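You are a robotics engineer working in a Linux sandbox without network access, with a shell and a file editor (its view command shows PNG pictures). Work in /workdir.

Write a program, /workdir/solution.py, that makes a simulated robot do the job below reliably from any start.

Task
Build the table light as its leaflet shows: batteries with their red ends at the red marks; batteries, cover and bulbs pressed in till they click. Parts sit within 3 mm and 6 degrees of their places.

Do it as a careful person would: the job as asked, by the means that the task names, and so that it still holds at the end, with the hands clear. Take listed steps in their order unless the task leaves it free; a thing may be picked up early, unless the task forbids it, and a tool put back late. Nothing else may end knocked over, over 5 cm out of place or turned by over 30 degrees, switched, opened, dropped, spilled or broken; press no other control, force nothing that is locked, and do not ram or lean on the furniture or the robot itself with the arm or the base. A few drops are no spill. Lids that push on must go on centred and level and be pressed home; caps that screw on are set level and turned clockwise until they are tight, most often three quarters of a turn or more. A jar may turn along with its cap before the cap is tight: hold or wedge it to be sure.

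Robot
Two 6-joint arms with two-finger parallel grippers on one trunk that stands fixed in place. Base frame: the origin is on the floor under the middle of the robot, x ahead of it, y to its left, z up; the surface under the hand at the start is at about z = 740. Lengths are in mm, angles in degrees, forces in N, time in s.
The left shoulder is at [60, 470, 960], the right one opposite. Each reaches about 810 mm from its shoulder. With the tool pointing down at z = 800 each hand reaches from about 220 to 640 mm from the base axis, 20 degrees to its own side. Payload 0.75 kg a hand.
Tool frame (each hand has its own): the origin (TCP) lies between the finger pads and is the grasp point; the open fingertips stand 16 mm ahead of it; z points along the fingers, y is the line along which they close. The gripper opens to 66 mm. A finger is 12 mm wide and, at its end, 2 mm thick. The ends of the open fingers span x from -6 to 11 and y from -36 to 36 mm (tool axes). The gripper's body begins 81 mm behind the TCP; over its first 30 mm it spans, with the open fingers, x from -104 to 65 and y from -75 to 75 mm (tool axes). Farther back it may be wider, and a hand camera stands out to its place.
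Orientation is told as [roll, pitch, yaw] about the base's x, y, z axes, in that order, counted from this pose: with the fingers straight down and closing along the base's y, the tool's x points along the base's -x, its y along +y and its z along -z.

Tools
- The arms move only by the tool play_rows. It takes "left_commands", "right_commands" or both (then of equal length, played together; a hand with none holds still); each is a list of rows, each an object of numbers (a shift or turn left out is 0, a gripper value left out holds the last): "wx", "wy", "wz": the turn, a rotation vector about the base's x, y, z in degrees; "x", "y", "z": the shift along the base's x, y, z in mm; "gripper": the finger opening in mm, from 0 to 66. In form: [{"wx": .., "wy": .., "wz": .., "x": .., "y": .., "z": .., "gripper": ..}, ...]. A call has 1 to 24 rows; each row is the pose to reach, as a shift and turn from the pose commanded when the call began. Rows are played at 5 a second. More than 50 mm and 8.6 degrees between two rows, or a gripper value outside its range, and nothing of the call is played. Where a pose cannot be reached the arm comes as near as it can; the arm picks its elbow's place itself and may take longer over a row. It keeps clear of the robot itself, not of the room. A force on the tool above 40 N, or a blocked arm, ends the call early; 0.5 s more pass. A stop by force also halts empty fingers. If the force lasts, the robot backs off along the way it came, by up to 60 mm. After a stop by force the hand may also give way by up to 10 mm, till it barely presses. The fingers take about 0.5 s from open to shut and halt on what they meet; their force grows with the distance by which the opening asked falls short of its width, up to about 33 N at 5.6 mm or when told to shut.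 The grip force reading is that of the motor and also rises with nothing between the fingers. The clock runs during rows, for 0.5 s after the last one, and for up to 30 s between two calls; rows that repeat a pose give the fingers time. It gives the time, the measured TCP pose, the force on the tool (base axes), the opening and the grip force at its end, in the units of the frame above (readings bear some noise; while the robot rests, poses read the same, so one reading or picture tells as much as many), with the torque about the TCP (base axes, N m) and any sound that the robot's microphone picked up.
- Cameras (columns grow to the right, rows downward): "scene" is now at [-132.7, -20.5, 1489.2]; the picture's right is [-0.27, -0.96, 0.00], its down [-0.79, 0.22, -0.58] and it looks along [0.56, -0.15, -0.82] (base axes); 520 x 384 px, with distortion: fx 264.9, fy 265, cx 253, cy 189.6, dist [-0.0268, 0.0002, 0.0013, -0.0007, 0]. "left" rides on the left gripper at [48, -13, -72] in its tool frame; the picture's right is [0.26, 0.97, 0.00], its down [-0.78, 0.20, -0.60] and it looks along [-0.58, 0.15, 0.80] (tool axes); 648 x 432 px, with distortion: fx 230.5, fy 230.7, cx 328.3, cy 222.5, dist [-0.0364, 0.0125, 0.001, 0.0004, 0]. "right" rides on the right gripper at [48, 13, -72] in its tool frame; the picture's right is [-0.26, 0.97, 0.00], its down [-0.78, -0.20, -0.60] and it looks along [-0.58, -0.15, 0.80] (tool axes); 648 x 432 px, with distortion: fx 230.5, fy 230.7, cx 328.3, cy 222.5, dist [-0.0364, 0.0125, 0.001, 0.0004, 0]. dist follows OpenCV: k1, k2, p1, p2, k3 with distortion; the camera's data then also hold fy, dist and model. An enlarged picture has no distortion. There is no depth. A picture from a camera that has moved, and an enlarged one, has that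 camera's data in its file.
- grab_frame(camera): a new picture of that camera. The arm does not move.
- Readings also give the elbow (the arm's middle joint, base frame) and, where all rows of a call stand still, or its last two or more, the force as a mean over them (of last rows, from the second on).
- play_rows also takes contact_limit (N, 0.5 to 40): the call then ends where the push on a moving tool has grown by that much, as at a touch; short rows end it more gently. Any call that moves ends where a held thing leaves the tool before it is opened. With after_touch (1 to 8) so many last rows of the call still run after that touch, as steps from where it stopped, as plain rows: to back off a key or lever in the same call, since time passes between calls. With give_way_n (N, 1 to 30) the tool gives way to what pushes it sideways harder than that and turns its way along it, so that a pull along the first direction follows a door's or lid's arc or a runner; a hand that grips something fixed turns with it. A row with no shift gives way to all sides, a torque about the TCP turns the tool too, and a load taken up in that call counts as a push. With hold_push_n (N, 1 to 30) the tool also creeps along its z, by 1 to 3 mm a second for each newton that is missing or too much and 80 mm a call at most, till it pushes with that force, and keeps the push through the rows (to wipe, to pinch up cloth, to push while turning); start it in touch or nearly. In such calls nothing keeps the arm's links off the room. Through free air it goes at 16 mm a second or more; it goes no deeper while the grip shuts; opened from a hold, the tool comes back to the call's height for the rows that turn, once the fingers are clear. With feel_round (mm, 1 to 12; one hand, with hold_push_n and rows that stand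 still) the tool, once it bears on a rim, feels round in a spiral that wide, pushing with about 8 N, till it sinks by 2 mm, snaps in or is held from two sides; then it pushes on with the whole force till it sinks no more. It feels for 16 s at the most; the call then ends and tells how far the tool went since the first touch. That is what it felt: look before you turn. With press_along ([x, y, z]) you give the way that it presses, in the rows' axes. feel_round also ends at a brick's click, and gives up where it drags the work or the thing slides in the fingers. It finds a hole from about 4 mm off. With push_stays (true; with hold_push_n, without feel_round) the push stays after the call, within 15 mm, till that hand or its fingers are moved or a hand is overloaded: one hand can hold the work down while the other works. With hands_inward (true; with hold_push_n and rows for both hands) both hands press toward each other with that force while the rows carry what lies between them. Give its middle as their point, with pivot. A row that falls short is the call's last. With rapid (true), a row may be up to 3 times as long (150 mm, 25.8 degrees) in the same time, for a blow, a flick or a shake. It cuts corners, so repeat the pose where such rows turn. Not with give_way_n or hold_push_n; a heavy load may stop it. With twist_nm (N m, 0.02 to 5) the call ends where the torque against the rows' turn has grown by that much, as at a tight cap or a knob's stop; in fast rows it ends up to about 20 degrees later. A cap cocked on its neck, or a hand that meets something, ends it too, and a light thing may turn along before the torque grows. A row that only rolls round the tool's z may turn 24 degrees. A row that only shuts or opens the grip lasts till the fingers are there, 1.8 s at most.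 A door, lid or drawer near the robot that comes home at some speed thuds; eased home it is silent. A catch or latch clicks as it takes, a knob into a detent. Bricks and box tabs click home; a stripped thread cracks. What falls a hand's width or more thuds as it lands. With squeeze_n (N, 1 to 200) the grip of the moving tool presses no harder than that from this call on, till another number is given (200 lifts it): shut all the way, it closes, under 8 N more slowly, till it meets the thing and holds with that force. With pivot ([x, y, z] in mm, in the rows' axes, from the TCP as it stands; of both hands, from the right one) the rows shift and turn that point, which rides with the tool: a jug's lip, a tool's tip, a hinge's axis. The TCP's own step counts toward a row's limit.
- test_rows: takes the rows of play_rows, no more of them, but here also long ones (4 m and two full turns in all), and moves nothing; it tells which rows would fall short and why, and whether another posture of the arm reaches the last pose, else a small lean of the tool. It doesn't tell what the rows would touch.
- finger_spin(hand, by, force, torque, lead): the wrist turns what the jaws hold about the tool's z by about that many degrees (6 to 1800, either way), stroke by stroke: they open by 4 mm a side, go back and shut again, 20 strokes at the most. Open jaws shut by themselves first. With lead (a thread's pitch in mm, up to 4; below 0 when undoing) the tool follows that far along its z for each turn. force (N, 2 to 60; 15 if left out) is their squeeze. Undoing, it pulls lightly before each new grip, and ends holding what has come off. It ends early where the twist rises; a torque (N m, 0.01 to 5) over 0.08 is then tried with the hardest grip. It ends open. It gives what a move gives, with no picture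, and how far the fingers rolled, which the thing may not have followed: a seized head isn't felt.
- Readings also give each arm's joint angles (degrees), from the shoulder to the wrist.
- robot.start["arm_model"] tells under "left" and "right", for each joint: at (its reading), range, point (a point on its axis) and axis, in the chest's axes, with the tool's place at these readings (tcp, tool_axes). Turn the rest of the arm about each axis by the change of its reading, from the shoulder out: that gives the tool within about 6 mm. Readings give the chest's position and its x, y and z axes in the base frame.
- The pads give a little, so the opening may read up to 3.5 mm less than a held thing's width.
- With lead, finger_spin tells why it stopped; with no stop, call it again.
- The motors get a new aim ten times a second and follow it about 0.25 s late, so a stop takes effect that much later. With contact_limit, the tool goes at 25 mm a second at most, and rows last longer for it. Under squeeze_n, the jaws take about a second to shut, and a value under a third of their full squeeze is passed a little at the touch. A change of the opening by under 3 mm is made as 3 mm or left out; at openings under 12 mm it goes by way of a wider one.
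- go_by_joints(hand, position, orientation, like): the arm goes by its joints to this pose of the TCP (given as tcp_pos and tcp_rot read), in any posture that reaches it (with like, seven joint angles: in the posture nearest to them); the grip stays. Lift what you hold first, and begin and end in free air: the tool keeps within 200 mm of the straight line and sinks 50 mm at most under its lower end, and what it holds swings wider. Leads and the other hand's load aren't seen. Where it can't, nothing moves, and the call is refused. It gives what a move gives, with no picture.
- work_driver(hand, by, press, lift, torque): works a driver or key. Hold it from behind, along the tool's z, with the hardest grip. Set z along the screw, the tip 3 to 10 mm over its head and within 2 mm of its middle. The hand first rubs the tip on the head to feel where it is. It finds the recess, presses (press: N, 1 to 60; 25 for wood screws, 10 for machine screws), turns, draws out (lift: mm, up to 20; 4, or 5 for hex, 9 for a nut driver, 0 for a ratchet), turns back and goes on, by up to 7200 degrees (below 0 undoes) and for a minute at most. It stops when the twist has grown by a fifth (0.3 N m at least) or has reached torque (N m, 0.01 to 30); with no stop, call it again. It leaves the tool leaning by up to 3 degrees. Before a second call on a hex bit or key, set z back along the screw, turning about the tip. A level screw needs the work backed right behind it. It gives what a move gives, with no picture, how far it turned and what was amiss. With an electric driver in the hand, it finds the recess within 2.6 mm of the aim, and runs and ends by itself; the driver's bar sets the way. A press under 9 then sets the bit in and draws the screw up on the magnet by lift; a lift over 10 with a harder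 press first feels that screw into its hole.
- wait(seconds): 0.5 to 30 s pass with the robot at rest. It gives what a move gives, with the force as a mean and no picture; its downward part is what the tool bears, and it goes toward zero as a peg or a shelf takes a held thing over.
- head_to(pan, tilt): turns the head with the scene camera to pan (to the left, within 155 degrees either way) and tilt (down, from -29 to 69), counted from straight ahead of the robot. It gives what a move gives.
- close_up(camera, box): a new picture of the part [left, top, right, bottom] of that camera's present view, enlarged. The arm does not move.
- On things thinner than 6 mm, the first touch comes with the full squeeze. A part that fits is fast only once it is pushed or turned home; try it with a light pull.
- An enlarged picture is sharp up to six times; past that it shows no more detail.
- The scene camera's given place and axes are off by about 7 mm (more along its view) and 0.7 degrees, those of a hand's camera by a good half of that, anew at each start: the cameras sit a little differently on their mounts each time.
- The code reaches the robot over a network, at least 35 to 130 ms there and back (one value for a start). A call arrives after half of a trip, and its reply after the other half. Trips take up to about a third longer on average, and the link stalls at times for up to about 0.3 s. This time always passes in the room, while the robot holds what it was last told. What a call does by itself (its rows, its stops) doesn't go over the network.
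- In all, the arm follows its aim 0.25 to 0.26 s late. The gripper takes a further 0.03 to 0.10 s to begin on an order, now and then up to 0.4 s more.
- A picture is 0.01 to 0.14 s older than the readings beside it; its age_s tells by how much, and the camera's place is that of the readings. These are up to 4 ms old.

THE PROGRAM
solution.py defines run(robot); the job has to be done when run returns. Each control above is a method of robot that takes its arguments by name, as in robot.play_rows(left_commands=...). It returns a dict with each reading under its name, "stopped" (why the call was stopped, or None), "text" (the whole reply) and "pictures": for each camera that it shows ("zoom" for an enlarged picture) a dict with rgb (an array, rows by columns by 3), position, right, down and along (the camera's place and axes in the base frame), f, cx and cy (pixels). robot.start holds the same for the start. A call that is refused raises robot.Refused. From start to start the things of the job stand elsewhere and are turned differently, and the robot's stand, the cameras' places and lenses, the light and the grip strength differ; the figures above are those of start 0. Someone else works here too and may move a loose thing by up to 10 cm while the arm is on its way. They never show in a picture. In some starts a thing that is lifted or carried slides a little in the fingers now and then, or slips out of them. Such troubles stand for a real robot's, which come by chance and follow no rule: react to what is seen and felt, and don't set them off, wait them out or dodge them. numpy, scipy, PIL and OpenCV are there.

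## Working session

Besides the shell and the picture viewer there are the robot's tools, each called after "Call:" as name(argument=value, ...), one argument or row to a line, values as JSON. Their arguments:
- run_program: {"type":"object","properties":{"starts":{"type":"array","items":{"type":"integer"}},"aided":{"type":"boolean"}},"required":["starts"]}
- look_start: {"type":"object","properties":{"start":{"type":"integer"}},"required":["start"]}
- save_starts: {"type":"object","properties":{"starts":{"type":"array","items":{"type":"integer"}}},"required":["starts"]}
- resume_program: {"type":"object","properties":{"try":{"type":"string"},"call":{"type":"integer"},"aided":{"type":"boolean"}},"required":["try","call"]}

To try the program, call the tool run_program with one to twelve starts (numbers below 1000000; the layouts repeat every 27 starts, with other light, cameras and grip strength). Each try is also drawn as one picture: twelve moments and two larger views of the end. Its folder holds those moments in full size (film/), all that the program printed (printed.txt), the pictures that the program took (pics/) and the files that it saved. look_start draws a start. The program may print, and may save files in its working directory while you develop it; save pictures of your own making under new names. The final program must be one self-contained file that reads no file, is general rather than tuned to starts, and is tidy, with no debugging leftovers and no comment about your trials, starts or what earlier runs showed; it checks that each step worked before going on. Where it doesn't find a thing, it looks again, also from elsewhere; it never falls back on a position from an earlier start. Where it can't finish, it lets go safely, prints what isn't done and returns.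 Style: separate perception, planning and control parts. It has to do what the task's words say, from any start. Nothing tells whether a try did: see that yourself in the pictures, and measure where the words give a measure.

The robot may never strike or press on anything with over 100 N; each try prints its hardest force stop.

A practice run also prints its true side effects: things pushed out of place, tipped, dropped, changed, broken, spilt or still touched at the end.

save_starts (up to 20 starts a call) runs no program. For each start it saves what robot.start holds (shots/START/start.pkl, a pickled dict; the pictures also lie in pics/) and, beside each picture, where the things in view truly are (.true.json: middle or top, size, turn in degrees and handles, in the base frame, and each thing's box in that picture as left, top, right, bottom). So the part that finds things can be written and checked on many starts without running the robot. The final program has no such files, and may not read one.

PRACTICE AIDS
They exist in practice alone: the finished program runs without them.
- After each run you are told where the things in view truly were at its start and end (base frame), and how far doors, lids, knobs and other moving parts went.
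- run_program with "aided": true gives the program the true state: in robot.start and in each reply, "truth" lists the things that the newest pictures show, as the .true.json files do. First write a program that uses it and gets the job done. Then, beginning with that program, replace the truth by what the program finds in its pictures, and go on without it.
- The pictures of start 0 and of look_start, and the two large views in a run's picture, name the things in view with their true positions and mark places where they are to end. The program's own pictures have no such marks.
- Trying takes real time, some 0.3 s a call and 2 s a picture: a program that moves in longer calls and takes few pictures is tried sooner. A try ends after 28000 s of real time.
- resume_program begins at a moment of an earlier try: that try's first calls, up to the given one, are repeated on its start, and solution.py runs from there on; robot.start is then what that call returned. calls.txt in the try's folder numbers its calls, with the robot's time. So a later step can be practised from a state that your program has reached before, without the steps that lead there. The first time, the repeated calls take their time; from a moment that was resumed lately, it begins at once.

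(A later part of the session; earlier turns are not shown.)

View /workdir/v/a.png

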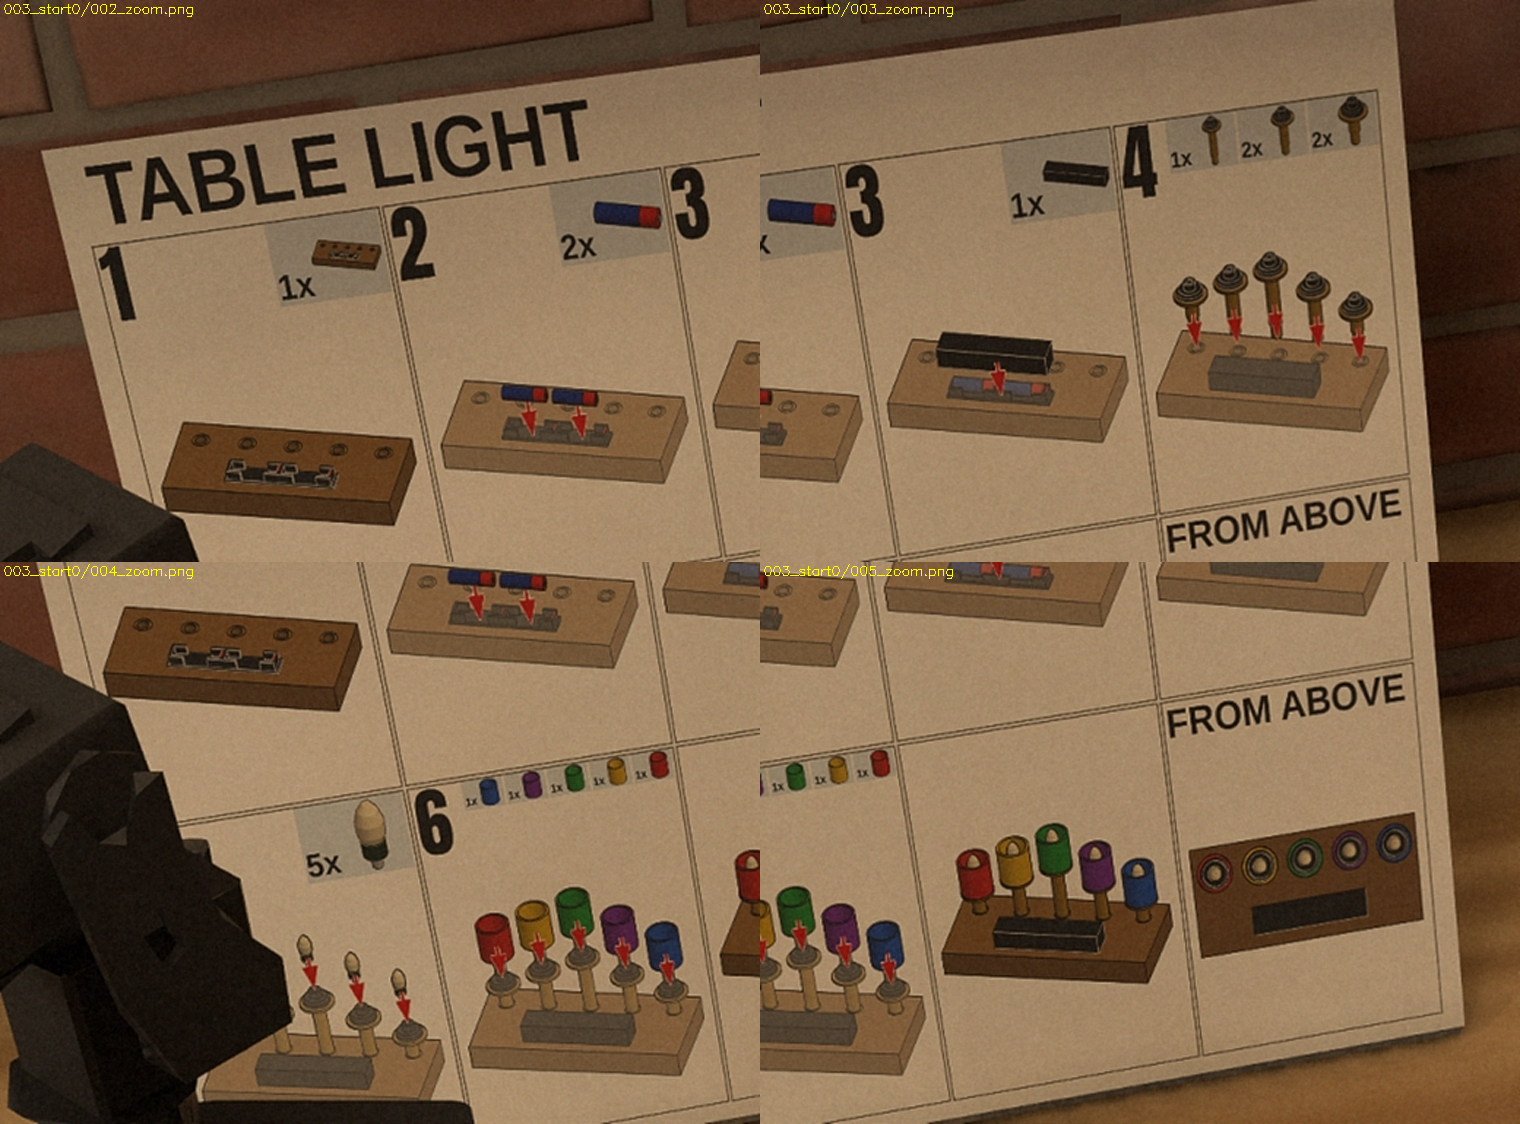

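View /workdir/v/b.png

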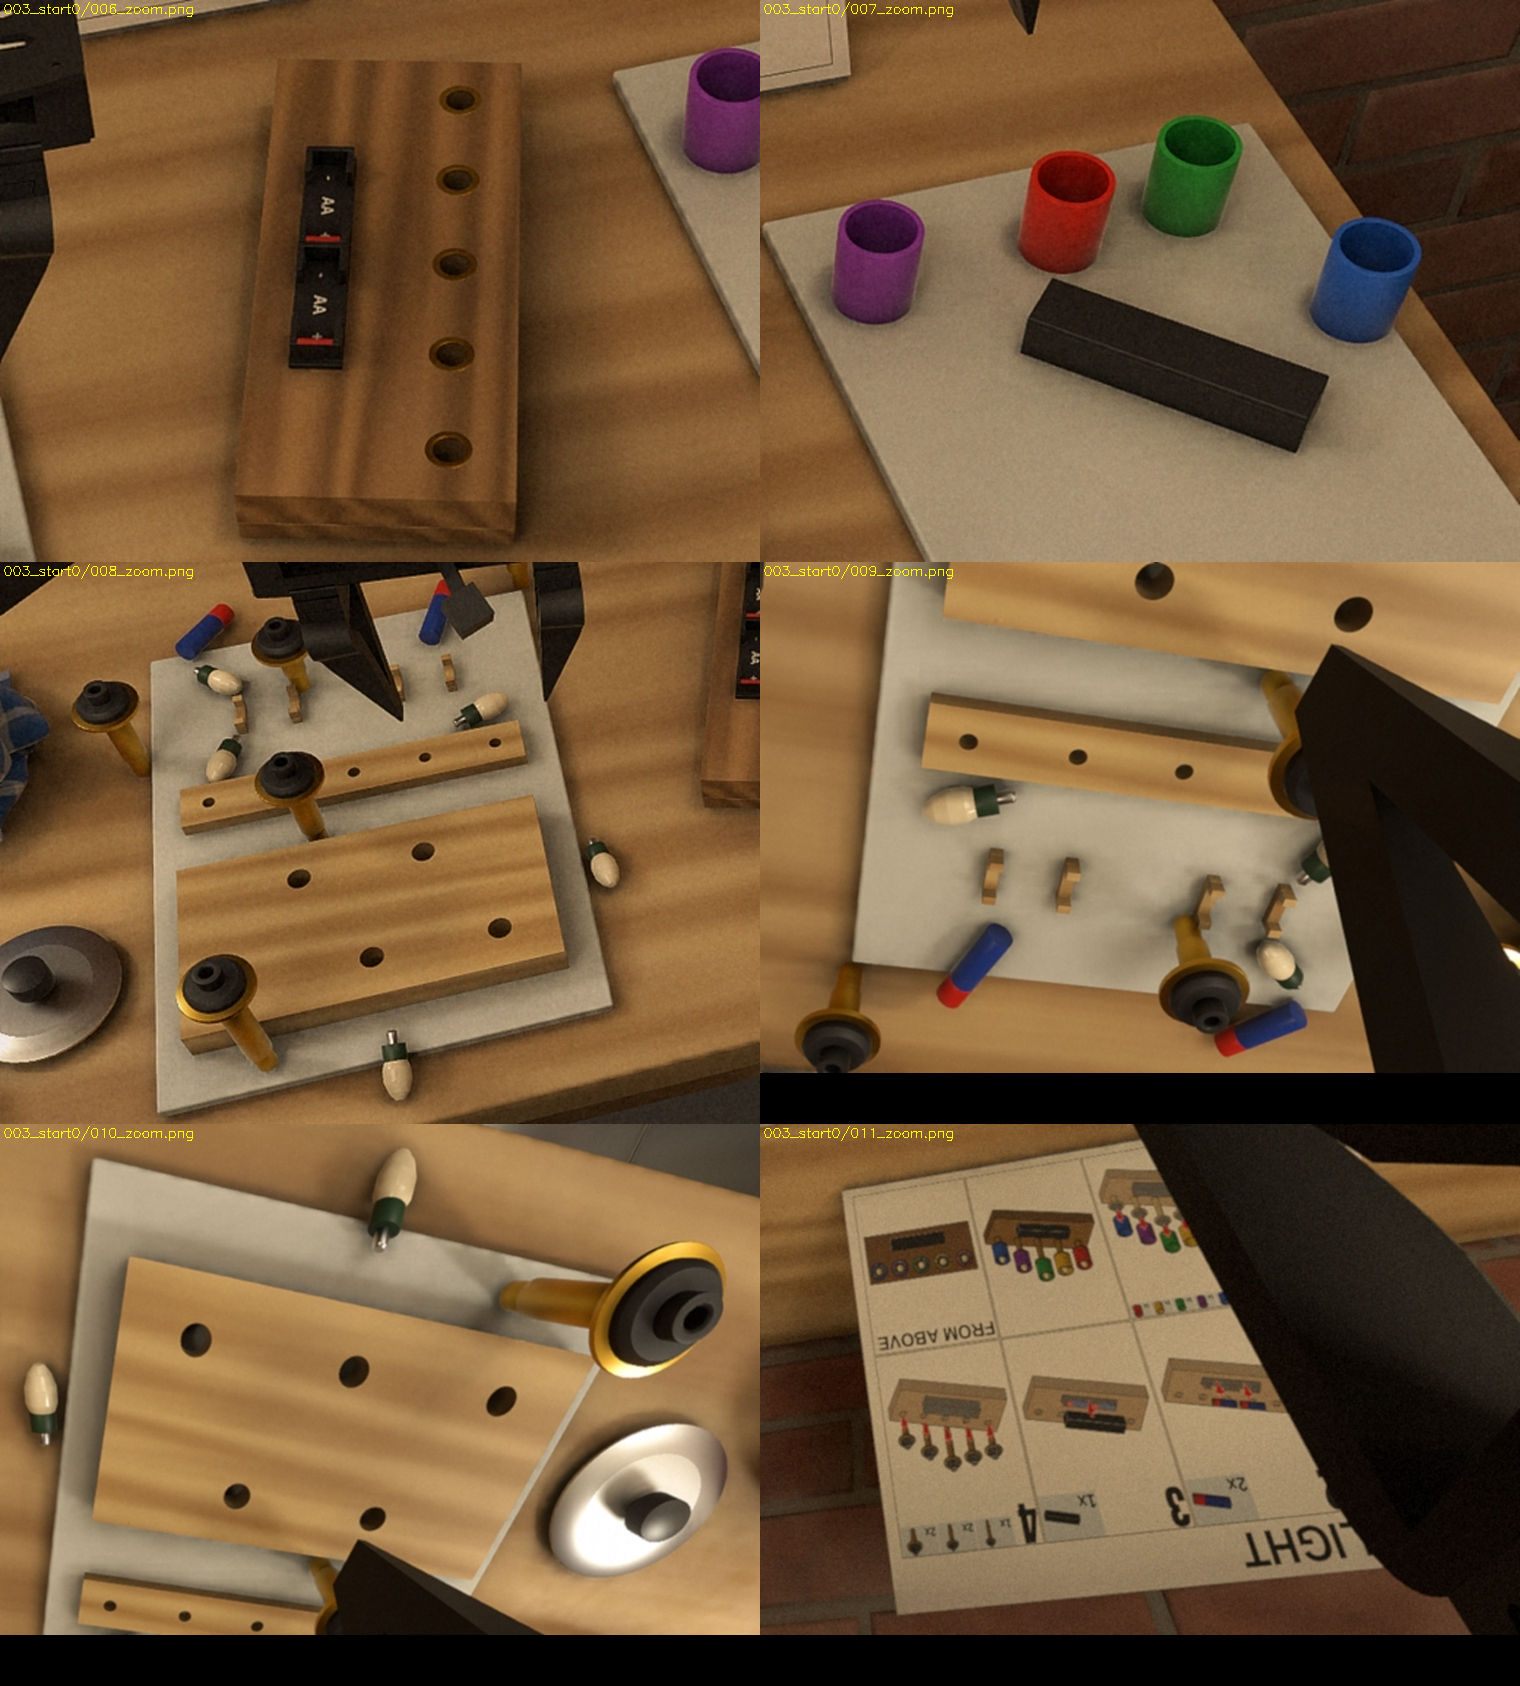

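```bash
cd /workdir; cat > tools/tr.py <<'E'
import json,sys
def truth(s):
    out=[]
    for c in ['scene','left','right']:
        for t in json.load(open(f'shots/{s}/pics/000_{c}.true.json'))['things']:
            if not any(o['name']==t['name'] and o['centre']==t['centre'] for o in out): out.append(t)
    return out
if __name__=='__main__':
  for s in range(30):
    T=truth(s)
    print(s,len(T),end=': ')
    for t in sorted(T,key=lambda t:t['name'].split()[-1]):
        n=t['name'].split()
        print(n[0][:2]+n[-1][:2],'%d,%d,%d'%tuple(t['centre']),('y%d'%t['yaw'] if 'base' in t['name'] else ''),('T%d'%t['tilt'] if t['tilt'] and t['tilt']!=86 else ''),end='|',sep=' ')
    print()
E
python3 tools/tr.py | sed 's/  */ /g'
```

```text
0 16: taba 515,-184,761 y163 |pubu 588,189,755 |pubu 383,-26,747 |pubu 519,188,755 |pubu 516,27,755 |pubu 277,107,751 T116|resh 573,-448,768 |yesh 269,-344,764 T15|grsh 580,-513,768 |push 565,-354,768 |blsh 496,-558,768 |shst 573,138,778 |mest 536,241,780 |tast 299,175,798 |mest 443,136,788 |shst 637,-15,770 |
1 16: taba 369,-32,761 y170 |pubu 336,327,755 |pubu 454,65,747 |pubu 246,65,747 T90|pubu 361,94,755 |pubu 496,355,747 |resh 228,-379,764 T17|yesh 402,-321,768 |grsh 577,-215,765 T18|push 219,-277,764 T14|blsh 406,-395,768 |shst 234,139,758 T82|mest 553,124,788 |tast 290,282,799 |mest 223,316,780 |shst 481,192,778 |
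2 16: taba 496,20,761 y-147 |pubu 523,306,755 |pubu 271,242,747 |pubu 253,292,747 |pubu 300,322,755 |pubu 418,174,747 |resh 553,-248,768 |yesh 264,-335,766 T23|grsh 538,-323,768 |push 408,-367,768 |blsh 301,-231,768 |shst 472,450,770 |mest 439,371,788 |tast 295,401,798 |mest 570,329,788 |shst 533,196,778 |
3 16: taba 558,10,761 y-179 |pubu 676,391,755 |pubu 586,227,755 |pubu 558,414,755 |pubu 649,336,755 |pubu 512,218,755 |resh 398,-278,768 |yesh 651,-137,768 |grsh 465,-274,768 |push 526,-115,768 |blsh 394,-142,768 |shst 572,350,778 |mest 328,445,780 |tast 325,321,790 |mest 409,215,789 |shst 420,152,758 T82|
4 16: taba 543,-33,761 y94 |pubu 518,146,755 |pubu 425,335,755 |pubu 560,153,755 |pubu 484,245,755 |pubu 399,212,755 |resh 400,-403,768 |yesh 519,-313,768 |grsh 335,-424,768 |push 223,-244,765 T19|blsh 351,-287,768 |shst 303,257,779 |mest 223,309,780 |tast 420,159,798 |mest 250,195,788 |shst 222,137,770 |
5 16: taba 453,-20,761 y-23 |pubu 419,369,755 T85|pubu 540,163,755 |pubu 559,268,755 |pubu 253,218,755 |pubu 399,266,755 |resh 351,-295,768 |yesh 533,-345,768 |grsh 277,-384,768 |push 350,-411,768 |blsh 561,-249,768 |shst 261,329,778 |mest 427,118,780 |tast 493,434,754 T80|mest 232,126,780 |shst 499,225,778 |
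6 16: taba 357,32,761 y-162 |pubu 522,214,755 |pubu 493,310,755 |pubu 242,177,751 T116|pubu 536,317,755 |pubu 596,214,747 |resh 429,-297,768 |yesh 524,-295,768 |grsh 247,-321,768 |push 442,-151,768 |blsh 502,-175,768 |shst 290,310,779 |mest 615,358,754 T77|tast 222,289,790 |mest 388,335,788 |shst 445,197,778 |
7 16: taba 398,-21,761 y54 |pubu 479,365,755 |pubu 389,368,755 |pubu 290,332,768 T1|pubu 484,307,755 |pubu 538,395,751 T114|resh 434,-194,768 |yesh 529,-334,768 |grsh 342,-225,768 |push 219,-328,764 T16|blsh 357,-395,768 |shst 391,230,778 |mest 226,359,780 |tast 608,277,785 T39|mest 224,141,780 |shst 514,240,778 |
8 16: taba 356,19,761 y-162 |baba 599,331,747 T65|pubu 397,431,755 |pubu 307,171,747 |pubu 399,318,755 |pubu 533,345,755 |resh 224,-147,764 T13|yesh 530,-211,768 |grsh 404,-300,768 |push 474,-284,768 |blsh 482,-117,768 |shst 247,172,770 |mest 432,217,765 T85|tast 245,407,798 |mest 221,244,780 |shst 506,298,778 |
9 16: taba 372,-23,761 y-141 |pubu 456,426,747 |pubu 344,145,755 |pubu 504,157,755 |pubu 480,406,747 |pubu 582,112,747 |resh 351,-395,768 |yesh 228,-427,764 T15|grsh 450,-276,768 |push 553,-182,768 |blsh 441,-390,768 |shst 241,259,778 |mest 225,361,780 |tast 400,295,798 |mest 484,219,788 |shst 227,156,770 |
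10 16: taba 434,-117,761 y-1 |baba 568,89,755 T11|pubu 407,90,755 |pubu 567,238,755 |pubu 198,119,747 T81|pubu 463,106,755 |resh 241,-264,764 T15|yesh 340,-368,768 |grsh 250,-468,768 |push 436,-448,768 |blsh 338,-507,768 |shst 413,155,778 |mest 355,196,789 |tast 486,268,798 |mest 323,23,780 |shst 238,202,778 |
11 16: taba 500,18,761 y32 |pubu 460,468,747 |pubu 304,123,747 |pubu 613,393,755 |pubu 303,427,755 |pubu 550,309,755 |resh 330,-246,768 |yesh 604,-160,768 |grsh 319,-328,768 |push 315,-165,768 |blsh 418,-335,768 |shst 285,306,758 T82|mest 453,317,788 |tast 288,376,798 |mest 340,238,789 |shst 405,191,778 |
12 16: taba 502,27,761 y-21 |pubu 299,394,755 |pubu 596,366,755 |pubu 570,167,747 |pubu 531,327,755 |pubu 515,382,755 |resh 287,-241,765 T19|yesh 533,-329,768 |grsh 441,-246,768 |push 356,-261,768 |blsh 439,-154,768 |shst 542,252,778 |mest 464,425,788 |tast 529,432,798 |mest 297,171,780 |shst 439,285,778 |
13 16: taba 517,48,761 y145 |pubu 610,204,755 |pubu 579,409,755 |pubu 289,407,755 T77|pubu 582,253,755 |pubu 621,415,755 |resh 268,-354,764 T15|yesh 304,-279,768 |grsh 375,-236,768 |push 572,-240,768 |blsh 569,-318,768 |shst 273,345,770 |mest 441,376,788 |tast 342,383,799 |mest 394,166,757 T85|shst 465,444,770 |
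14 16: taba 389,-66,761 y-17 |pubu 504,288,755 |pubu 512,201,755 |pubu 492,169,755 |pubu 204,202,747 |pubu 223,105,747 T90|resh 396,-473,768 |yesh 547,-348,768 |grsh 225,-418,766 T22|push 559,-244,768 |blsh 369,-308,768 |shst 429,294,767 T59|mest 424,103,788 |tast 491,348,790 |mest 222,251,780 |shst 287,85,778 |
15 16: taba 411,30,761 y160 |pubu 586,418,755 |pubu 589,196,755 |pubu 614,306,755 |pubu 534,237,755 |pubu 637,161,747 |resh 456,-344,768 |yesh 301,-149,768 |grsh 461,-269,768 |push 268,-276,764 T15|blsh 312,-385,765 T21|shst 453,244,778 |mest 309,214,788 |tast 600,350,798 |mest 514,357,788 |shst 424,181,778 |
16 16: taba 410,-115,761 y-46 |pubu 544,191,755 |pubu 405,62,755 |pubu 564,150,755 |pubu 504,78,755 |pubu 588,42,747 |resh 429,-480,768 |yesh 441,-296,768 |grsh 260,-481,768 |push 231,-391,764 T15|blsh 357,-502,768 |shst 226,162,770 |mest 423,272,788 |tast 468,161,798 |mest 244,50,788 |shst 355,124,779 |
17 16: taba 459,-67,761 y171 |pubu 451,330,755 |pubu 244,109,755 |pubu 600,273,747 |pubu 545,136,755 |pubu 579,76,747 |resh 264,-300,768 |yesh 545,-361,768 |grsh 224,-384,765 T21|push 338,-487,766 T23|blsh 340,-228,768 |shst 257,312,778 |mest 225,243,780 |tast 391,193,798 |mest 482,195,788 |shst 396,109,778 |
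18 16: taba 530,-52,761 y12 |baba 653,348,755 T11|pubu 582,306,755 |pubu 600,154,755 |pubu 514,116,747 |pubu 495,352,755 |resh 340,-245,768 |yesh 416,-215,768 |grsh 481,-230,768 |push 473,-406,768 |blsh 475,-322,768 |shst 321,144,770 |mest 633,235,788 |tast 493,206,798 |mest 429,121,780 |shst 605,414,754 T71|
19 16: taba 434,22,761 y90 |pubu 510,460,747 |pubu 667,264,755 |pubu 615,394,755 |pubu 497,158,747 |pubu 614,319,755 |resh 624,-246,768 |yesh 634,-107,764 T14|grsh 456,-353,768 |push 322,-339,765 T18|blsh 451,-235,768 |shst 566,156,754 T71|mest 684,329,780 |tast 325,328,790 |mest 352,233,788 |shst 490,337,778 |
20 16: taba 463,25,761 y-157 |pubu 601,456,747 |pubu 264,430,747 |pubu 531,274,755 |pubu 522,224,755 |pubu 444,426,755 |resh 284,-185,765 T18|yesh 436,-141,768 |grsh 565,-124,768 |push 467,-347,768 |blsh 375,-111,764 T14|shst 299,323,778 |mest 398,173,780 |tast 530,324,798 |mest 460,318,788 |shst 530,429,778 |
21 16: taba 512,-31,761 y23 |pubu 637,336,755 |pubu 338,190,755 |pubu 375,121,747 |pubu 493,284,755 |pubu 348,356,755 |resh 600,-289,768 |yesh 359,-410,768 |grsh 658,-304,768 |push 671,-237,768 |blsh 418,-385,768 |shst 390,260,779 |mest 321,253,780 |tast 661,244,798 |mest 585,327,788 |shst 641,150,778 |
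22 16: taba 492,-82,761 y87 |baba 688,374,747 T92|pubu 656,194,755 |pubu 371,229,747 |pubu 420,383,747 |pubu 394,75,747 |resh 529,-300,768 |yesh 665,-367,768 |grsh 602,-262,768 |push 583,-386,768 |blsh 490,-424,768 |shst 542,237,778 |mest 512,67,774 T56|tast 440,282,799 |mest 440,138,789 |shst 377,182,770 |
23 16: taba 466,-57,761 y-9 |pubu 478,90,755 T84|pubu 502,250,755 |pubu 560,220,755 |pubu 423,69,747 |pubu 575,277,755 |resh 655,-290,768 |yesh 551,-409,768 |grsh 621,-401,768 |push 396,-328,768 |blsh 327,-398,764 T15|shst 506,304,778 |mest 455,246,789 |tast 342,313,798 |mest 620,91,788 |shst 673,303,778 |
24 16: taba 599,-105,761 y-92 |pubu 427,-2,747 |pubu 354,96,755 |pubu 561,111,755 |pubu 661,192,755 |pubu 341,169,755 T83|resh 453,-433,768 |yesh 650,-282,768 |grsh 383,-312,768 |push 497,-497,768 |blsh 414,-489,768 |shst 468,24,770 |mest 504,218,788 |tast 346,224,798 |mest 652,275,788 |shst 546,294,758 T82|
25 16: taba 404,-116,761 y-21 |pubu 417,257,755 |pubu 571,145,755 |pubu 259,220,755 |pubu 249,93,755 T78|pubu 311,274,755 |resh 411,-367,768 |yesh 563,-277,768 |grsh 456,-479,768 |push 389,-296,768 |blsh 240,-352,764 T14|shst 502,152,778 |mest 221,151,780 |tast 222,298,790 |mest 442,159,765 T85|shst 358,22,758 T82|
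26 16: taba 465,10,761 y-24 |baba 537,322,755 T11|pubu 600,229,755 |pubu 495,126,747 |pubu 438,432,755 |pubu 448,213,755 |resh 634,-162,768 |yesh 430,-376,765 T21|grsh 488,-272,768 |push 551,-137,768 |blsh 306,-126,765 T18|shst 286,198,778 |mest 639,329,780 |tast 275,387,790 |mest 633,180,780 |shst 618,409,778 |
27 16: taba 515,-184,761 y163 |baba 639,197,752 T12|baba 611,43,755 T11|pubu 383,-26,747 |pubu 519,188,755 |pubu 277,107,751 T116|resh 573,-448,768 |yesh 269,-344,764 T15|grsh 580,-513,768 |push 565,-354,768 |blsh 496,-558,768 |shst 573,138,778 |mest 536,241,780 |tast 299,175,798 |mest 443,136,788 |shst 637,-15,770 |
28 16: taba 369,-32,761 y170 |pubu 336,327,755 |pubu 454,65,747 |pubu 246,65,747 T90|pubu 361,94,755 |pubu 496,355,747 |resh 228,-379,764 T17|yesh 402,-321,768 |grsh 577,-215,765 T18|push 219,-277,764 T14|blsh 406,-395,768 |shst 234,139,758 T82|mest 553,124,788 |tast 290,282,799 |mest 223,316,780 |shst 481,192,778 |
29 16: taba 496,20,761 y-147 |baba 596,411,755 T11|pubu 271,242,747 |pubu 253,292,747 |pubu 300,322,755 |pubu 418,174,747 |resh 553,-248,768 |yesh 264,-335,766 T23|grsh 538,-323,768 |push 408,-367,768 |blsh 301,-231,768 |shst 472,450,770 |mest 439,371,788 |tast 295,401,798 |mest 570,329,788 |shst 533,196,778 |
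```

```bash
cd /workdir; cat > solution.py <<'E'
import numpy as np, time
def show(r,h='left'):
    print({k:v for k,v in r.items() if k not in('text','pictures','truth') and not k.startswith('right')}, list(r.get('pictures',{})))
def run(robot):
    t=time.time()
    r=robot.play_rows(left_commands=[{"z":0}]*2); print(r['text']); print(r.keys(), list(r.get('pictures',{})),time.time()-t)
    def mv(n=2,**k):
        t=time.time()
        rows=[{a:b*(i+1)/n for a,b in k.items()} for i in range(n)]
        r=robot.play_rows(left_commands=rows)
        print(k,r['time'],r['left_tcp_pos'],r['left_tcp_rot'],r['left_ft_force'],r['left_joint angles'],r['stopped'],round(time.time()-t,2))
        return r
    mv(z=50); mv(z=0)
    for i in range(6): mv(x=2)
    for i in range(8): mv(x=-2)
    for i in range(6): mv(y=2)
    for i in range(8): mv(y=-2)
    for i in range(8): mv(z=-2)
    for i in range(10): mv(z=2)
    t=time.time()
    r=robot.wait(seconds=10); print(r['text'],time.time()-t)
    t=time.time()
    r=robot.test_rows(left_commands=[{"x":100},{"x":200},{"x":300,"wy":-45}]); print(r,time.time()-t)
    t=time.time()
    r=robot.go_by_joints(hand="left",position=[300,400,1050],orientation=[0,0,0]); print(r['text'],time.time()-t)
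    t=time.time()
    r=robot.head_to(pan=0,tilt=50); print(r['text'],list(r.get('pictures',{})),time.time()-t)
    t=time.time()
    r=robot.grab_frame(camera='scene'); print(r['text'],time.time()-t,{k:v for k,v in r['pictures']['scene'].items() if k!='rgb'})
E
```

```text
(no output)
```

Call:
run_program(
  starts=[0],
)

```text
start 0: the program ran to its end; ended at 63 s after 54 calls; force stops 0; side effects: none; picture: runs/004_start0/film.png
truly, at the start (base frame, mm): table light base middle [515.0, -184.0, 761.0], turned 163.0 degrees; short stem middle [573.0, 138.0, 778.0], turned -135.0 degrees; red shade middle [573.0, -448.0, 768.0], turned 146.0 degrees; medium stem middle [536.0, 241.0, 780.0], turned -28.0 degrees; yellow shade middle [269.0, -344.0, 764.0], turned -172.0 degrees; tall stem middle [299.0, 175.0, 798.0], turned -161.0 degrees; green shade middle [580.0, -513.0, 768.0], turned 27.0 degrees; medium stem middle [443.0, 136.0, 788.0], turned -179.0 degrees; purple shade middle [565.0, -354.0, 768.0], turned 156.0 degrees; short stem middle [637.0, -15.0, 770.0], turned 16.0 degrees; blue shade middle [496.0, -558.0, 768.0], turned 27.0 degrees; push-in bulb middle [588.0, 189.0, 755.0], turned -18.0 degrees; push-in bulb middle [383.0, -26.0, 747.0], turned 74.0 degrees; push-in bulb middle [519.0, 188.0, 755.0], turned -89.0 degrees; push-in bulb middle [516.0, 27.0, 755.0], turned 174.0 degrees; push-in bulb middle [277.0, 107.0, 751.0], turned -163.0 degrees
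truly, at the end (base frame, mm): table light base middle [515.0, -184.0, 761.0], turned 163.0 degrees; short stem middle [573.0, 138.0, 778.0], turned -135.0 degrees; red shade middle [573.0, -448.0, 768.0], turned 146.0 degrees; medium stem middle [536.0, 241.0, 780.0], turned -28.0 degrees; yellow shade middle [269.0, -344.0, 764.0], turned -172.0 degrees; tall stem middle [299.0, 175.0, 798.0], turned -161.0 degrees; green shade middle [580.0, -513.0, 768.0], turned 27.0 degrees; medium stem middle [443.0, 136.0, 788.0], turned -179.0 degrees; purple shade middle [565.0, -354.0, 768.0], turned 156.0 degrees; short stem middle [637.0, -15.0, 770.0], turned 16.0 degrees; blue shade middle [496.0, -558.0, 768.0], turned 27.0 degrees; push-in bulb middle [588.0, 189.0, 755.0], turned -18.0 degrees; push-in bulb middle [383.0, -26.0, 747.0], turned 74.0 degrees; push-in bulb middle [519.0, 188.0, 755.0], turned -89.0 degrees; push-in bulb middle [516.0, 27.0, 755.0], turned 174.0 degrees; push-in bulb middle [277.0, 107.0, 751.0], turned -163.0 degrees
rque: [0.02, 0.03, 0.02]
right_width: 66.0
right_finger_force: 0.0
right_joint angles: [23.7, -2.4, 0.0, 91.7, -0.2, 91.8, 23.5]
right_elbow: [102.9, -451.1, 1262.1]
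chest position: [0.2, -0.1, 960.0]
chest axes: [[1.0, 0.0, 0.0], [0.0, 1.0, 0.0], [0.0, 0.0, 1.0]]
head pan, tilt: [-15.4, 54.8] 7.547763109207153
{'stopped': None, 'text': 'left hand would fall short: row 1, 2, 3 (row 1: the arm is stretched; short by 96.0 mm and 0.0 degrees; no clear posture reaches the last pose from here)', 'left hand would fall short': 'row 1, 2, 3 (row 1: the arm is stretched; short by 96.0 mm and 0.0 degrees; no clear posture reaches the last pose from here)', 'pictures': {}} 0.4500608444213867
time: 61.7
left_tcp_pos: [300.4, 397.9, 1046.0]
left_tcp_rot: [0.1, 1.1, -0.3]
left_ft_force: [3.2, -2.2, 2.0]
left_wrist_torque: [0.03, 0.06, 0.06]
left_width: 66.0
left_finger_force: 0.0
left_joint angles: [16.6, -19.6, 0.0, 112.9, 0.2, 87.8, 16.2]
left_elbow: [17.0, 482.9, 1263.0]
right_tcp_pos: [374.6, -332.8, 1066.1]
right_tcp_rot: [-0.7, 0.9, 0.1]
right_ft_force: [-0.1, 0.2, -0.5]
right_wrist_torque: [0.01, 0.03, 0.03]
right_width: 66.0
right_finger_force: 0.1
right_joint angles: [23.7, -2.4, 0.0, 91.7, -0.2, 91.8, 23.5]
right_elbow: [102.9, -451.1, 1262.1]
chest position: [0.2, -0.1, 960.0]
chest axes: [[1.0, 0.0, 0.0], [0.0, 1.0, 0.0], [0.0, 0.0, 1.0]]
head pan, tilt: [-15.4, 54.8] 2.441439151763916
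time: 63.0
left_tcp_pos: [300.0, 398.2, 1045.9]
left_tcp_rot: [0.2, 1.1, -0.3]
left_ft_force: [3.5, -2.2, 1.9]
left_wrist_torque: [-0.01, 0.07, 0.1]
left_width: 66.0
left_finger_force: 0.0
left_joint angles: [16.6, -19.7, 0.0, 113.0, 0.2, 87.8, 16.2]
left_elbow: [17.1, 482.8, 1262.0]
right_tcp_pos: [374.6, -332.8, 1066.1]
right_tcp_rot: [-0.7, 0.9, 0.1]
right_ft_force: [-0.2, 0.2, 0.7]
right_wrist_torque: [0.02, 0.0, 0.01]
right_width: 66.0
right_finger_force: 0.1
right_joint angles: [23.7, -2.4, 0.0, 91.7, -0.2, 91.8, 23.5]
right_elbow: [102.9, -451.1, 1262.1]
chest position: [0.2, -0.1, 960.0]
chest axes: [[1.0, 0.0, 0.0], [0.0, 1.0, 0.0], [0.0, 0.0, 1.0]]
head pan, tilt: [0.0, 49.9] [] 1.0551745891571045
taken 0.6686139106750488 {'position': array([-1.246e+02,  1.000e-01,  1.496e+03]), 'right': array([ 8.e-04, -1.e+00,  0.e+00]), 'down': array([-7.65e-01, -6.00e-04, -6.44e-01]), 'along': array([ 6.44e-01,  5.00e-04, -7.65e-01]), 'f': 264.9, 'cx': 253.0, 'cy': 189.6, 'fy': 265.0, 'dist': array([-0.0268,  0.0002,  0.0013, -0.0007,  0.    ]), 'model': 'radial', 'age_s': 0.03}
```

```bash
cd /workdir; cat runs/*4_start0/printed.txt | cut -c1-900; ls runs/*4_start0/pics | head -20
```

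```text
time: 1.0
left_tcp_pos: [351.8, 9.4, 957.3]
left_tcp_rot: [1.2, 0.8, -0.3]
left_ft_force: [-1.8, 2.8, -1.3]
left_mean force: [-1.28, 2.28, -0.41]
left_wrist_torque: [-0.04, -0.08, 0.06]
left_width: 66.0
left_finger_force: 0.2
left_joint angles: [57.6, 44.1, 0.0, 41.5, 0.1, 95.9, 57.3]
left_elbow: [195.0, 258.1, 1133.9]
right_tcp_pos: [375.0, -333.3, 1066.3]
right_tcp_rot: [-0.6, 0.9, 0.1]
right_ft_force: [0.9, -0.7, 0.0]
right_mean force: [-0.39, -0.46, 0.07]
right_wrist_torque: [0.04, 0.07, 0.06]
right_width: 66.0
right_finger_force: 0.0
right_joint angles: [23.6, -2.4, 0.0, 91.7, -0.2, 91.8, 23.4]
right_elbow: [102.9, -451.1, 1262.1]
left joints allow a turn about the tool's z of: [230.0, -110.0]
chest position: [0.2, -0.1, 960.0]
chest axes: [[1.0, 0.0, 0.0], [0.0, 1.0, 0.0], [0.0, 0.0, 1.0]]
head pan, tilt: [-15.4, 54.8]
dict_keys(['stopped', 'text', 'time', 'left_tcp_pos', 'left_tcp_rot', 'left_ft_force', 'left_mean force', 'left_wrist_torque', 'left_width', 'left_finger_force', 'left_joint angles', 'left_elbow', 'right_tcp_pos', 'right_tcp_rot', 'right_ft_force', 'right_mean force', 'right_wrist_torque', 'right_width', 'right_finger_force', 'right_joint angles', 'right_elbow', "left joints allow a turn about the tool's z of", 'chest position', 'chest axes', 'head pan, tilt', 'pictures']) [] 0.8382158279418945
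{'z': 50} 2.0 [351.7, 9.0, 1008.8] [1.1, 0.7, -0.4] [-4.8, 6.2, -2.3] [57.7, 49.9, 0.0, 20.5, 0.1, 111.0, 57.2] None 0.69
{'z': 0} 2.9 [351.7, 8.9, 1009.1] [1.1, 0.7, -0.4] [-3.7, 6.1, -3.1] [57.6, 49.9, 0.0, 20.4, 0.1, 111.0, 57.2] None 0.65
{'x': 2} 3.9 [352.9, 7.3, 1010.6] [0.9, 0.6, -0.4] [-2.9, 2.6, -1.5] [57.6, 52.3, 0.0, 15.4, 0.1, 113.4, 57.2] None 0.68
{'x': 2} 4.9 [353.7, 7.0, 1009.9] [0.9, 0.6, -0.4] [-2.1, 2.6, -0.3] [57.6, 53.0, 0.0, 14.0, 0.1, 114.0, 57.1] None 0.69
{'x': 2} 5.8 [355.4, 8.3, 1009.7] [0.9, 0.6, -0.4] [-1.1, 1.9, -0.1] [57.4, 53.4, 0.0, 13.4, 0.1, 114.3, 56.9] None 0.78
{'x': 2} 6.6 [355.5, 8.3, 1009.7] [0.9, 0.6, -0.4] [-0.8, 0.8, -0.1] [57.3, 53.4, 0.0, 13.4, 0.1, 114.3, 56.9] None 0.9
{'x': 2} 7.6 [356.9, 9.1, 1009.3] [0.9, 0.6, -0.4] [-2.3, 1.6, -0.2] [57.2, 53.2, 0.0, 13.8, 0.1, 114.1, 56.8] None 0.83
{'x': 2} 8.6 [358.6, 9.4, 1008.4] [0.9, 0.6, -0.4] [-1.4, 2.0, 1.3] [57.0, 53.5, 0.0, 13.4, 0.1, 114.2, 56.6] None 0.74
{'x': -2} 9.6 [358.6, 9.4, 1008.3] [0.9, 0.6, -0.4] [-0.8, 2.2, 0.4] [57.0, 53.4, 0.0, 13.7, 0.1, 114.0, 56.6] None 0.78
{'x': -2} 10.5 [358.5, 9.5, 1008.2] [0.9, 0.6, -0.4] [-0.8, 2.0, -0.5] [57.0, 53.1, 0.0, 14.2, 0.1, 113.8, 56.6] None 0.76
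{'x': -2} 11.5 [358.2, 10.0, 996.6] [1.9, 1.3, -0.3] [4.2, -7.7, 1.9] [57.0, 51.6, 0.0, 19.5, 0.1, 111.1, 56.6] None 0.8
{'x': -2} 12.5 [357.3, 11.0, 997.8] [1.8, 1.3, -0.3] [5.8, -8.4, 0.6] [57.1, 50.7, 0.0, 21.2, 0.1, 110.4, 56.8] None 1.0
{'x': -2} 13.5 [355.6, 11.0, 998.2] [1.8, 1.3, -0.3] [2.2, -2.9, -1.1] [57.2, 49.9, 0.0, 22.7, 0.1, 109.7, 56.9] None 0.85
{'x': -2} 14.6 [354.3, 11.1, 997.8] [1.8, 1.2, -0.3] [6.7, -8.5, 2.7] [57.3, 48.8, 0.0, 24.8, 0.1, 108.6, 57.0] None 0.97
{'x': -2} 15.6 [351.2, 10.4, 998.1] [1.8, 1.3, -0.3] [1.9, -3.2, -0.7] [57.6, 48.1, 0.0, 26.1, 0.1, 108.1, 57.3] None 0.76
{'x': -2} 16.6 [349.4, 11.0, 998.1] [1.8, 1.2, -0.3] [7.6, -9.8, 2.3] [57.7, 47.2, 0.0, 27.9, 0.1, 107.1, 57.4] None 0.74
{'y': 2} 17.8 [348.7, 11.8, 998.4] [1.8, 1.2, -0.3] [7.0, -9.8, 2.1] [57.7, 46.5, 0.0, 29.0, 0.1, 106.7, 57.4] None 1.06
{'y': 2} 18.8 [347.5, 13.8, 997.2] [1.8, 1.2, -0.3] [6.6, -10.5, 2.2] [57.8, 45.3, 0.0, 31.7, 0.1, 105.3, 57.4] None 0.72
{'y': 2} 19.8 [346.2, 15.4, 997.7] [1.9, 1.3, -0.3] [6.3, -10.7, 3.1] [57.8, 44.2, 0.0, 33.5, 0.1, 104.5, 57.4] None 0.75
{'y': 2} 20.8 [346.1, 15.6, 997.6] [1.8, 1.3, -0.3] [7.5, -11.0, 3.3] [57.8, 44.0, 0.0, 33.9, 0.1, 104.4, 57.4] None 0.71
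{'y': 2} 21.8 [344.8, 17.5, 997.9] [1.8, 1.2, -0.3] [6.5, -11.2, 2.6] [57.8, 42.9, 0.0, 35.8, 0.1, 103.4, 57.4] None 0.73
{'y': 2} 22.7 [344.2, 19.0, 997.2] [1.8, 1.3, -0.4] [5.9, -10.7, 2.7] [57.8, 42.3, 0.0, 37.1, 0.1, 102.8, 57.3] None 0.85
{'y': -2} 23.7 [344.1, 19.3, 1000.1] [1.8, 1.2, -0.4] [-1.9, 2.0, -2.8] [57.7, 42.3, 0.0, 36.7, 0.1, 103.3, 57.3] None 0.72
{'y': -2} 24.7 [344.8, 18.2, 1009.1] [0.9, 0.7, -0.4] [-5.3, 9.5, -3.7] [57.7, 42.3, 0.0, 34.9, 0.1, 104.1, 57.3] None 0.79
{'y': -2} 25.7 [345.1, 17.8, 1008.6] [0.9, 0.7, -0.4] [-6.3, 8.4, -3.1] [57.7, 42.5, 0.0, 34.6, 0.1, 104.2, 57.3] None 0.77
{'y': -2} 26.6 [346.4, 16.1, 1008.9] [0.9, 0.7, -0.4] [-2.8, 4.6, -1.2] [57.7, 43.4, 0.0, 32.8, 0.1, 105.0, 57.3] None 0.8
{'y': -2} 27.6 [347.2, 14.3, 1008.7] [0.9, 0.7, -0.4] [-6.6, 8.8, -3.7] [57.7, 44.5, 0.0, 30.9, 0.1, 105.9, 57.3] None 0.71
{'y': -2} 28.6 [347.2, 13.5, 1008.9] [1.0, 0.7, -0.3] [-4.1, 9.7, -3.4] [57.8, 45.0, 0.0, 29.9, 0.1, 106.4, 57.5] None 1.17
{'y': -2} 29.7 [347.5, 10.4, 1008.8] [0.9, 0.7, -0.3] [-4.5, 8.6, -2.5] [57.9, 46.4, 0.0, 27.2, 0.1, 107.6, 57.6] None 0.96
{'y': -2} 30.7 [347.2, 8.4, 1008.8] [0.9, 0.7, -0.3] [-4.7, 9.0, -3.1] [58.1, 47.6, 0.0, 24.8, 0.1, 108.7, 57.8] None 0.85
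{'z': -2} 31.7 [347.0, 7.8, 1007.5] [1.1, 0.8, -0.3] [-4.4, 8.0, -2.3] [58.1, 47.9, 0.0, 24.7, 0.1, 108.7, 57.8] None 0.87
{'z': -2} 32.6 [347.7, 6.7, 1001.2] [1.2, 0.8, -0.3] [3.8, -4.0, 2.1] [58.1, 48.0, 0.0, 25.7, 0.1, 107.8, 57.8] None 0.72
{'z': -2} 33.6 [348.0, 6.1, 993.5] [1.6, 1.1, -0.3] [5.4, -8.1, 1.5] [58.1, 48.0, 0.0, 27.1, 0.1, 106.8, 57.8] None 1.09
{'z': -2} 34.6 [347.4, 6.6, 989.5] [1.9, 1.3, -0.3] [7.3, -10.3, 1.8] [58.1, 47.8, 0.0, 28.4, 0.1, 106.1, 57.8] None 0.65
{'z': -2} 35.6 [347.3, 6.6, 987.3] [1.8, 1.3, -0.3] [6.4, -10.5, 1.8] [58.1, 47.2, 0.0, 29.9, 0.1, 105.1, 57.8] None 0.63
{'z': -2} 36.8 [347.3, 6.3, 987.1] [1.7, 1.2, -0.3] [6.4, -8.3, 2.4] [58.2, 47.0, 0.0, 30.3, 0.1, 104.8, 57.8] None 0.96
{'z': -2} 37.7 [347.6, 6.3, 983.8] [1.9, 1.3, -0.3] [6.9, -10.8, 1.9] [58.2, 47.0, 0.0, 31.0, 0.1, 104.3, 57.8] None 0.76
{'z': -2} 38.7 [347.4, 6.5, 981.9] [1.9, 1.3, -0.3] [7.4, -10.6, 1.5] [58.2, 46.7, 0.0, 32.0, 0.1, 103.6, 57.8] None 1.0
{'z': 2} 39.7 [347.0, 7.1, 983.2] [2.0, 1.3, -0.3] [-1.7, 0.9, -2.5] [58.2, 46.6, 0.0, 31.8, 0.1, 104.0, 57.8] None 0.7
{'z': 2} 40.7 [347.1, 6.9, 992.7] [1.4, 1.0, -0.3] [-3.3, 5.9, -1.6] [58.2, 46.6, 0.0, 30.1, 0.1, 105.0, 57.8] None 0.92
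{'z': 2} 41.6 [346.9, 6.9, 994.4] [1.2, 0.9, -0.3] [1.9, -3.4, 2.1] [58.2, 46.6, 0.0, 29.7, 0.1, 105.2, 57.8] None 0.64
{'z': 2} 42.6 [346.8, 7.1, 999.6] [1.0, 0.7, -0.3] [-4.4, 8.5, -3.1] [58.2, 46.5, 0.0, 28.8, 0.1, 106.0, 57.8] None 0.7
{'z': 2} 43.6 [347.1, 6.8, 1001.7] [0.9, 0.7, -0.3] [-2.4, 4.8, -1.2] [58.2, 46.9, 0.0, 27.6, 0.1, 106.7, 57.8] None 0.68
{'z': 2} 44.6 [346.9, 6.7, 1003.9] [0.9, 0.7, -0.3] [-0.4, -1.5, 1.8] [58.2, 47.3, 0.0, 26.5, 0.1, 107.4, 57.8] None 1.07
{'z': 2} 45.5 [346.7, 7.0, 1006.8] [0.9, 0.7, -0.3] [-5.1, 8.4, -2.1] [58.2, 47.6, 0.0, 25.3, 0.1, 108.3, 57.8] None 0.76
{'z': 2} 46.5 [346.8, 6.7, 1008.3] [0.9, 0.7, -0.4] [-4.8, 7.5, -1.7] [58.2, 48.2, 0.0, 23.7, 0.1, 109.2, 57.8] None 0.78
{'z': 2} 47.5 [346.4, 7.4, 1011.1] [0.9, 0.7, -0.4] [-5.0, 8.3, -3.0] [58.2, 48.4, 0.0, 22.9, 0.1, 109.8, 57.8] None 0.79
{'z': 2} 48.5 [346.7, 6.7, 1013.4] [0.9, 0.6, -0.4] [-2.6, 6.9, -1.2] [58.2, 49.9, 0.0, 19.5, 0.1, 111.7, 57.8] None 0.8
time: 59.0
left_tcp_pos: [346.6, 6.2, 1013.3]
left_tcp_rot: [0.8, 0.6, -0.4]
left_ft_force: [-2.3, 3.3, -0.5]
left_mean force: [-2.78, 4.87, -1.31]
left_wrist_torque: [-0.05, -0.07, -0.02]
left_width: 66.0
left_finger_force: 0.2
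left_joint angles: [58.3, 50.1, 0.0, 19.2, 0.1, 111.8, 57.9]
left_elbow: [201.1, 242.0, 1106.9]
right_tcp_pos: [374.6, -332.9, 1066.1]
right_tcp_rot: [-0.7, 0.9, 0.1]
right_ft_force: [0.6, 0.4, 0.3]
right_mean force: [0.15, -0.07, -0.07]
right_wrist_torque: [0.02, 0.03, 0.02]
right_width: 66.0
right_finger_force: 0.0
right_joint angles: [23.7, -2.4, 0.0, 91.7, -0.2, 91.8, 23.5]
right_elbow: [102.9, -451.1, 1262.1]
chest position: [0.2, -0.1, 960.0]
chest axes: [[1.0, 0.0, 0.0], [0.0, 1.0, 0.0], [0.0, 0.0, 1.0]]
head pan, tilt: [-15.4, 54.8] 7.547763109207153
{'stopped': None, 'text': 'left hand would fall short: row 1, 2, 3 (row 1: the arm is stretched; short by 96.0 mm and 0.0 degrees; no clear posture reaches the last pose from here)', 'left hand would fall short': 'row 1, 2, 3 (row 1: the arm is stretched; short by 96.0 mm and 0.0 degrees; no clear posture reaches the last pose from here)', 'pictures': {}} 0.4500608444213867
time: 61.7
left_tcp_pos: [300.4, 397.9, 1046.0]
left_tcp_rot: [0.1, 1.1, -0.3]
left_ft_force: [3.2, -2.2, 2.0]
left_wrist_torque: [0.03, 0.06, 0.06]
left_width: 66.0
left_finger_force: 0.0
left_joint angles: [16.6, -19.6, 0.0, 112.9, 0.2, 87.8, 16.2]
left_elbow: [17.0, 482.9, 1263.0]
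right_tcp_pos: [374.6, -332.8, 1066.1]
right_tcp_rot: [-0.7, 0.9, 0.1]
right_ft_force: [-0.1, 0.2, -0.5]
right_wrist_torque: [0.01, 0.03, 0.03]
right_width: 66.0
right_finger_force: 0.1
right_joint angles: [23.7, -2.4, 0.0, 91.7, -0.2, 91.8, 23.5]
right_elbow: [102.9, -451.1, 1262.1]
chest position: [0.2, -0.1, 960.0]
chest axes: [[1.0, 0.0, 0.0], [0.0, 1.0, 0.0], [0.0, 0.0, 1.0]]
head pan, tilt: [-15.4, 54.8] 2.441439151763916
time: 63.0
left_tcp_pos: [300.0, 398.2, 1045.9]
left_tcp_rot: [0.2, 1.1, -0.3]
left_ft_force: [3.5, -2.2, 1.9]
left_wrist_torque: [-0.01, 0.07, 0.1]
left_width: 66.0
left_finger_force: 0.0
left_joint angles: [16.6, -19.7, 0.0, 113.0, 0.2, 87.8, 16.2]
left_elbow: [17.1, 482.8, 1262.0]
right_tcp_pos: [374.6, -332.8, 1066.1]
right_tcp_rot: [-0.7, 0.9, 0.1]
right_ft_force: [-0.2, 0.2, 0.7]
right_wrist_torque: [0.02, 0.0, 0.01]
right_width: 66.0
right_finger_force: 0.1
right_joint angles: [23.7, -2.4, 0.0, 91.7, -0.2, 91.8, 23.5]
right_elbow: [102.9, -451.1, 1262.1]
chest position: [0.2, -0.1, 960.0]
chest axes: [[1.0, 0.0, 0.0], [0.0, 1.0, 0.0], [0.0, 0.0, 1.0]]
head pan, tilt: [0.0, 49.9] [] 1.0551745891571045
taken 0.6686139106750488 {'position': array([-1.246e+02,  1.000e-01,  1.496e+03]), 'right': array([ 8.e-04, -1.e+00,  0.e+00]), 'down': array([-7.65e-01, -6.00e-04, -6.44e-01]), 'along': array([ 6.44e-01,  5.00e-04, -7.65e-01]), 'f': 264.9, 'cx': 253.0, 'cy': 189.6, 'fy': 265.0, 'dist': array([-0.0268,  0.0002,  0.0013, -0.0007,  0.    ]), 'model': 'radial', 'age_s': 0.03}
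000_left.json
000_left.png
000_right.json
000_right.png
000_scene.json
000_scene.png
063_scene.json
063_scene.png
```

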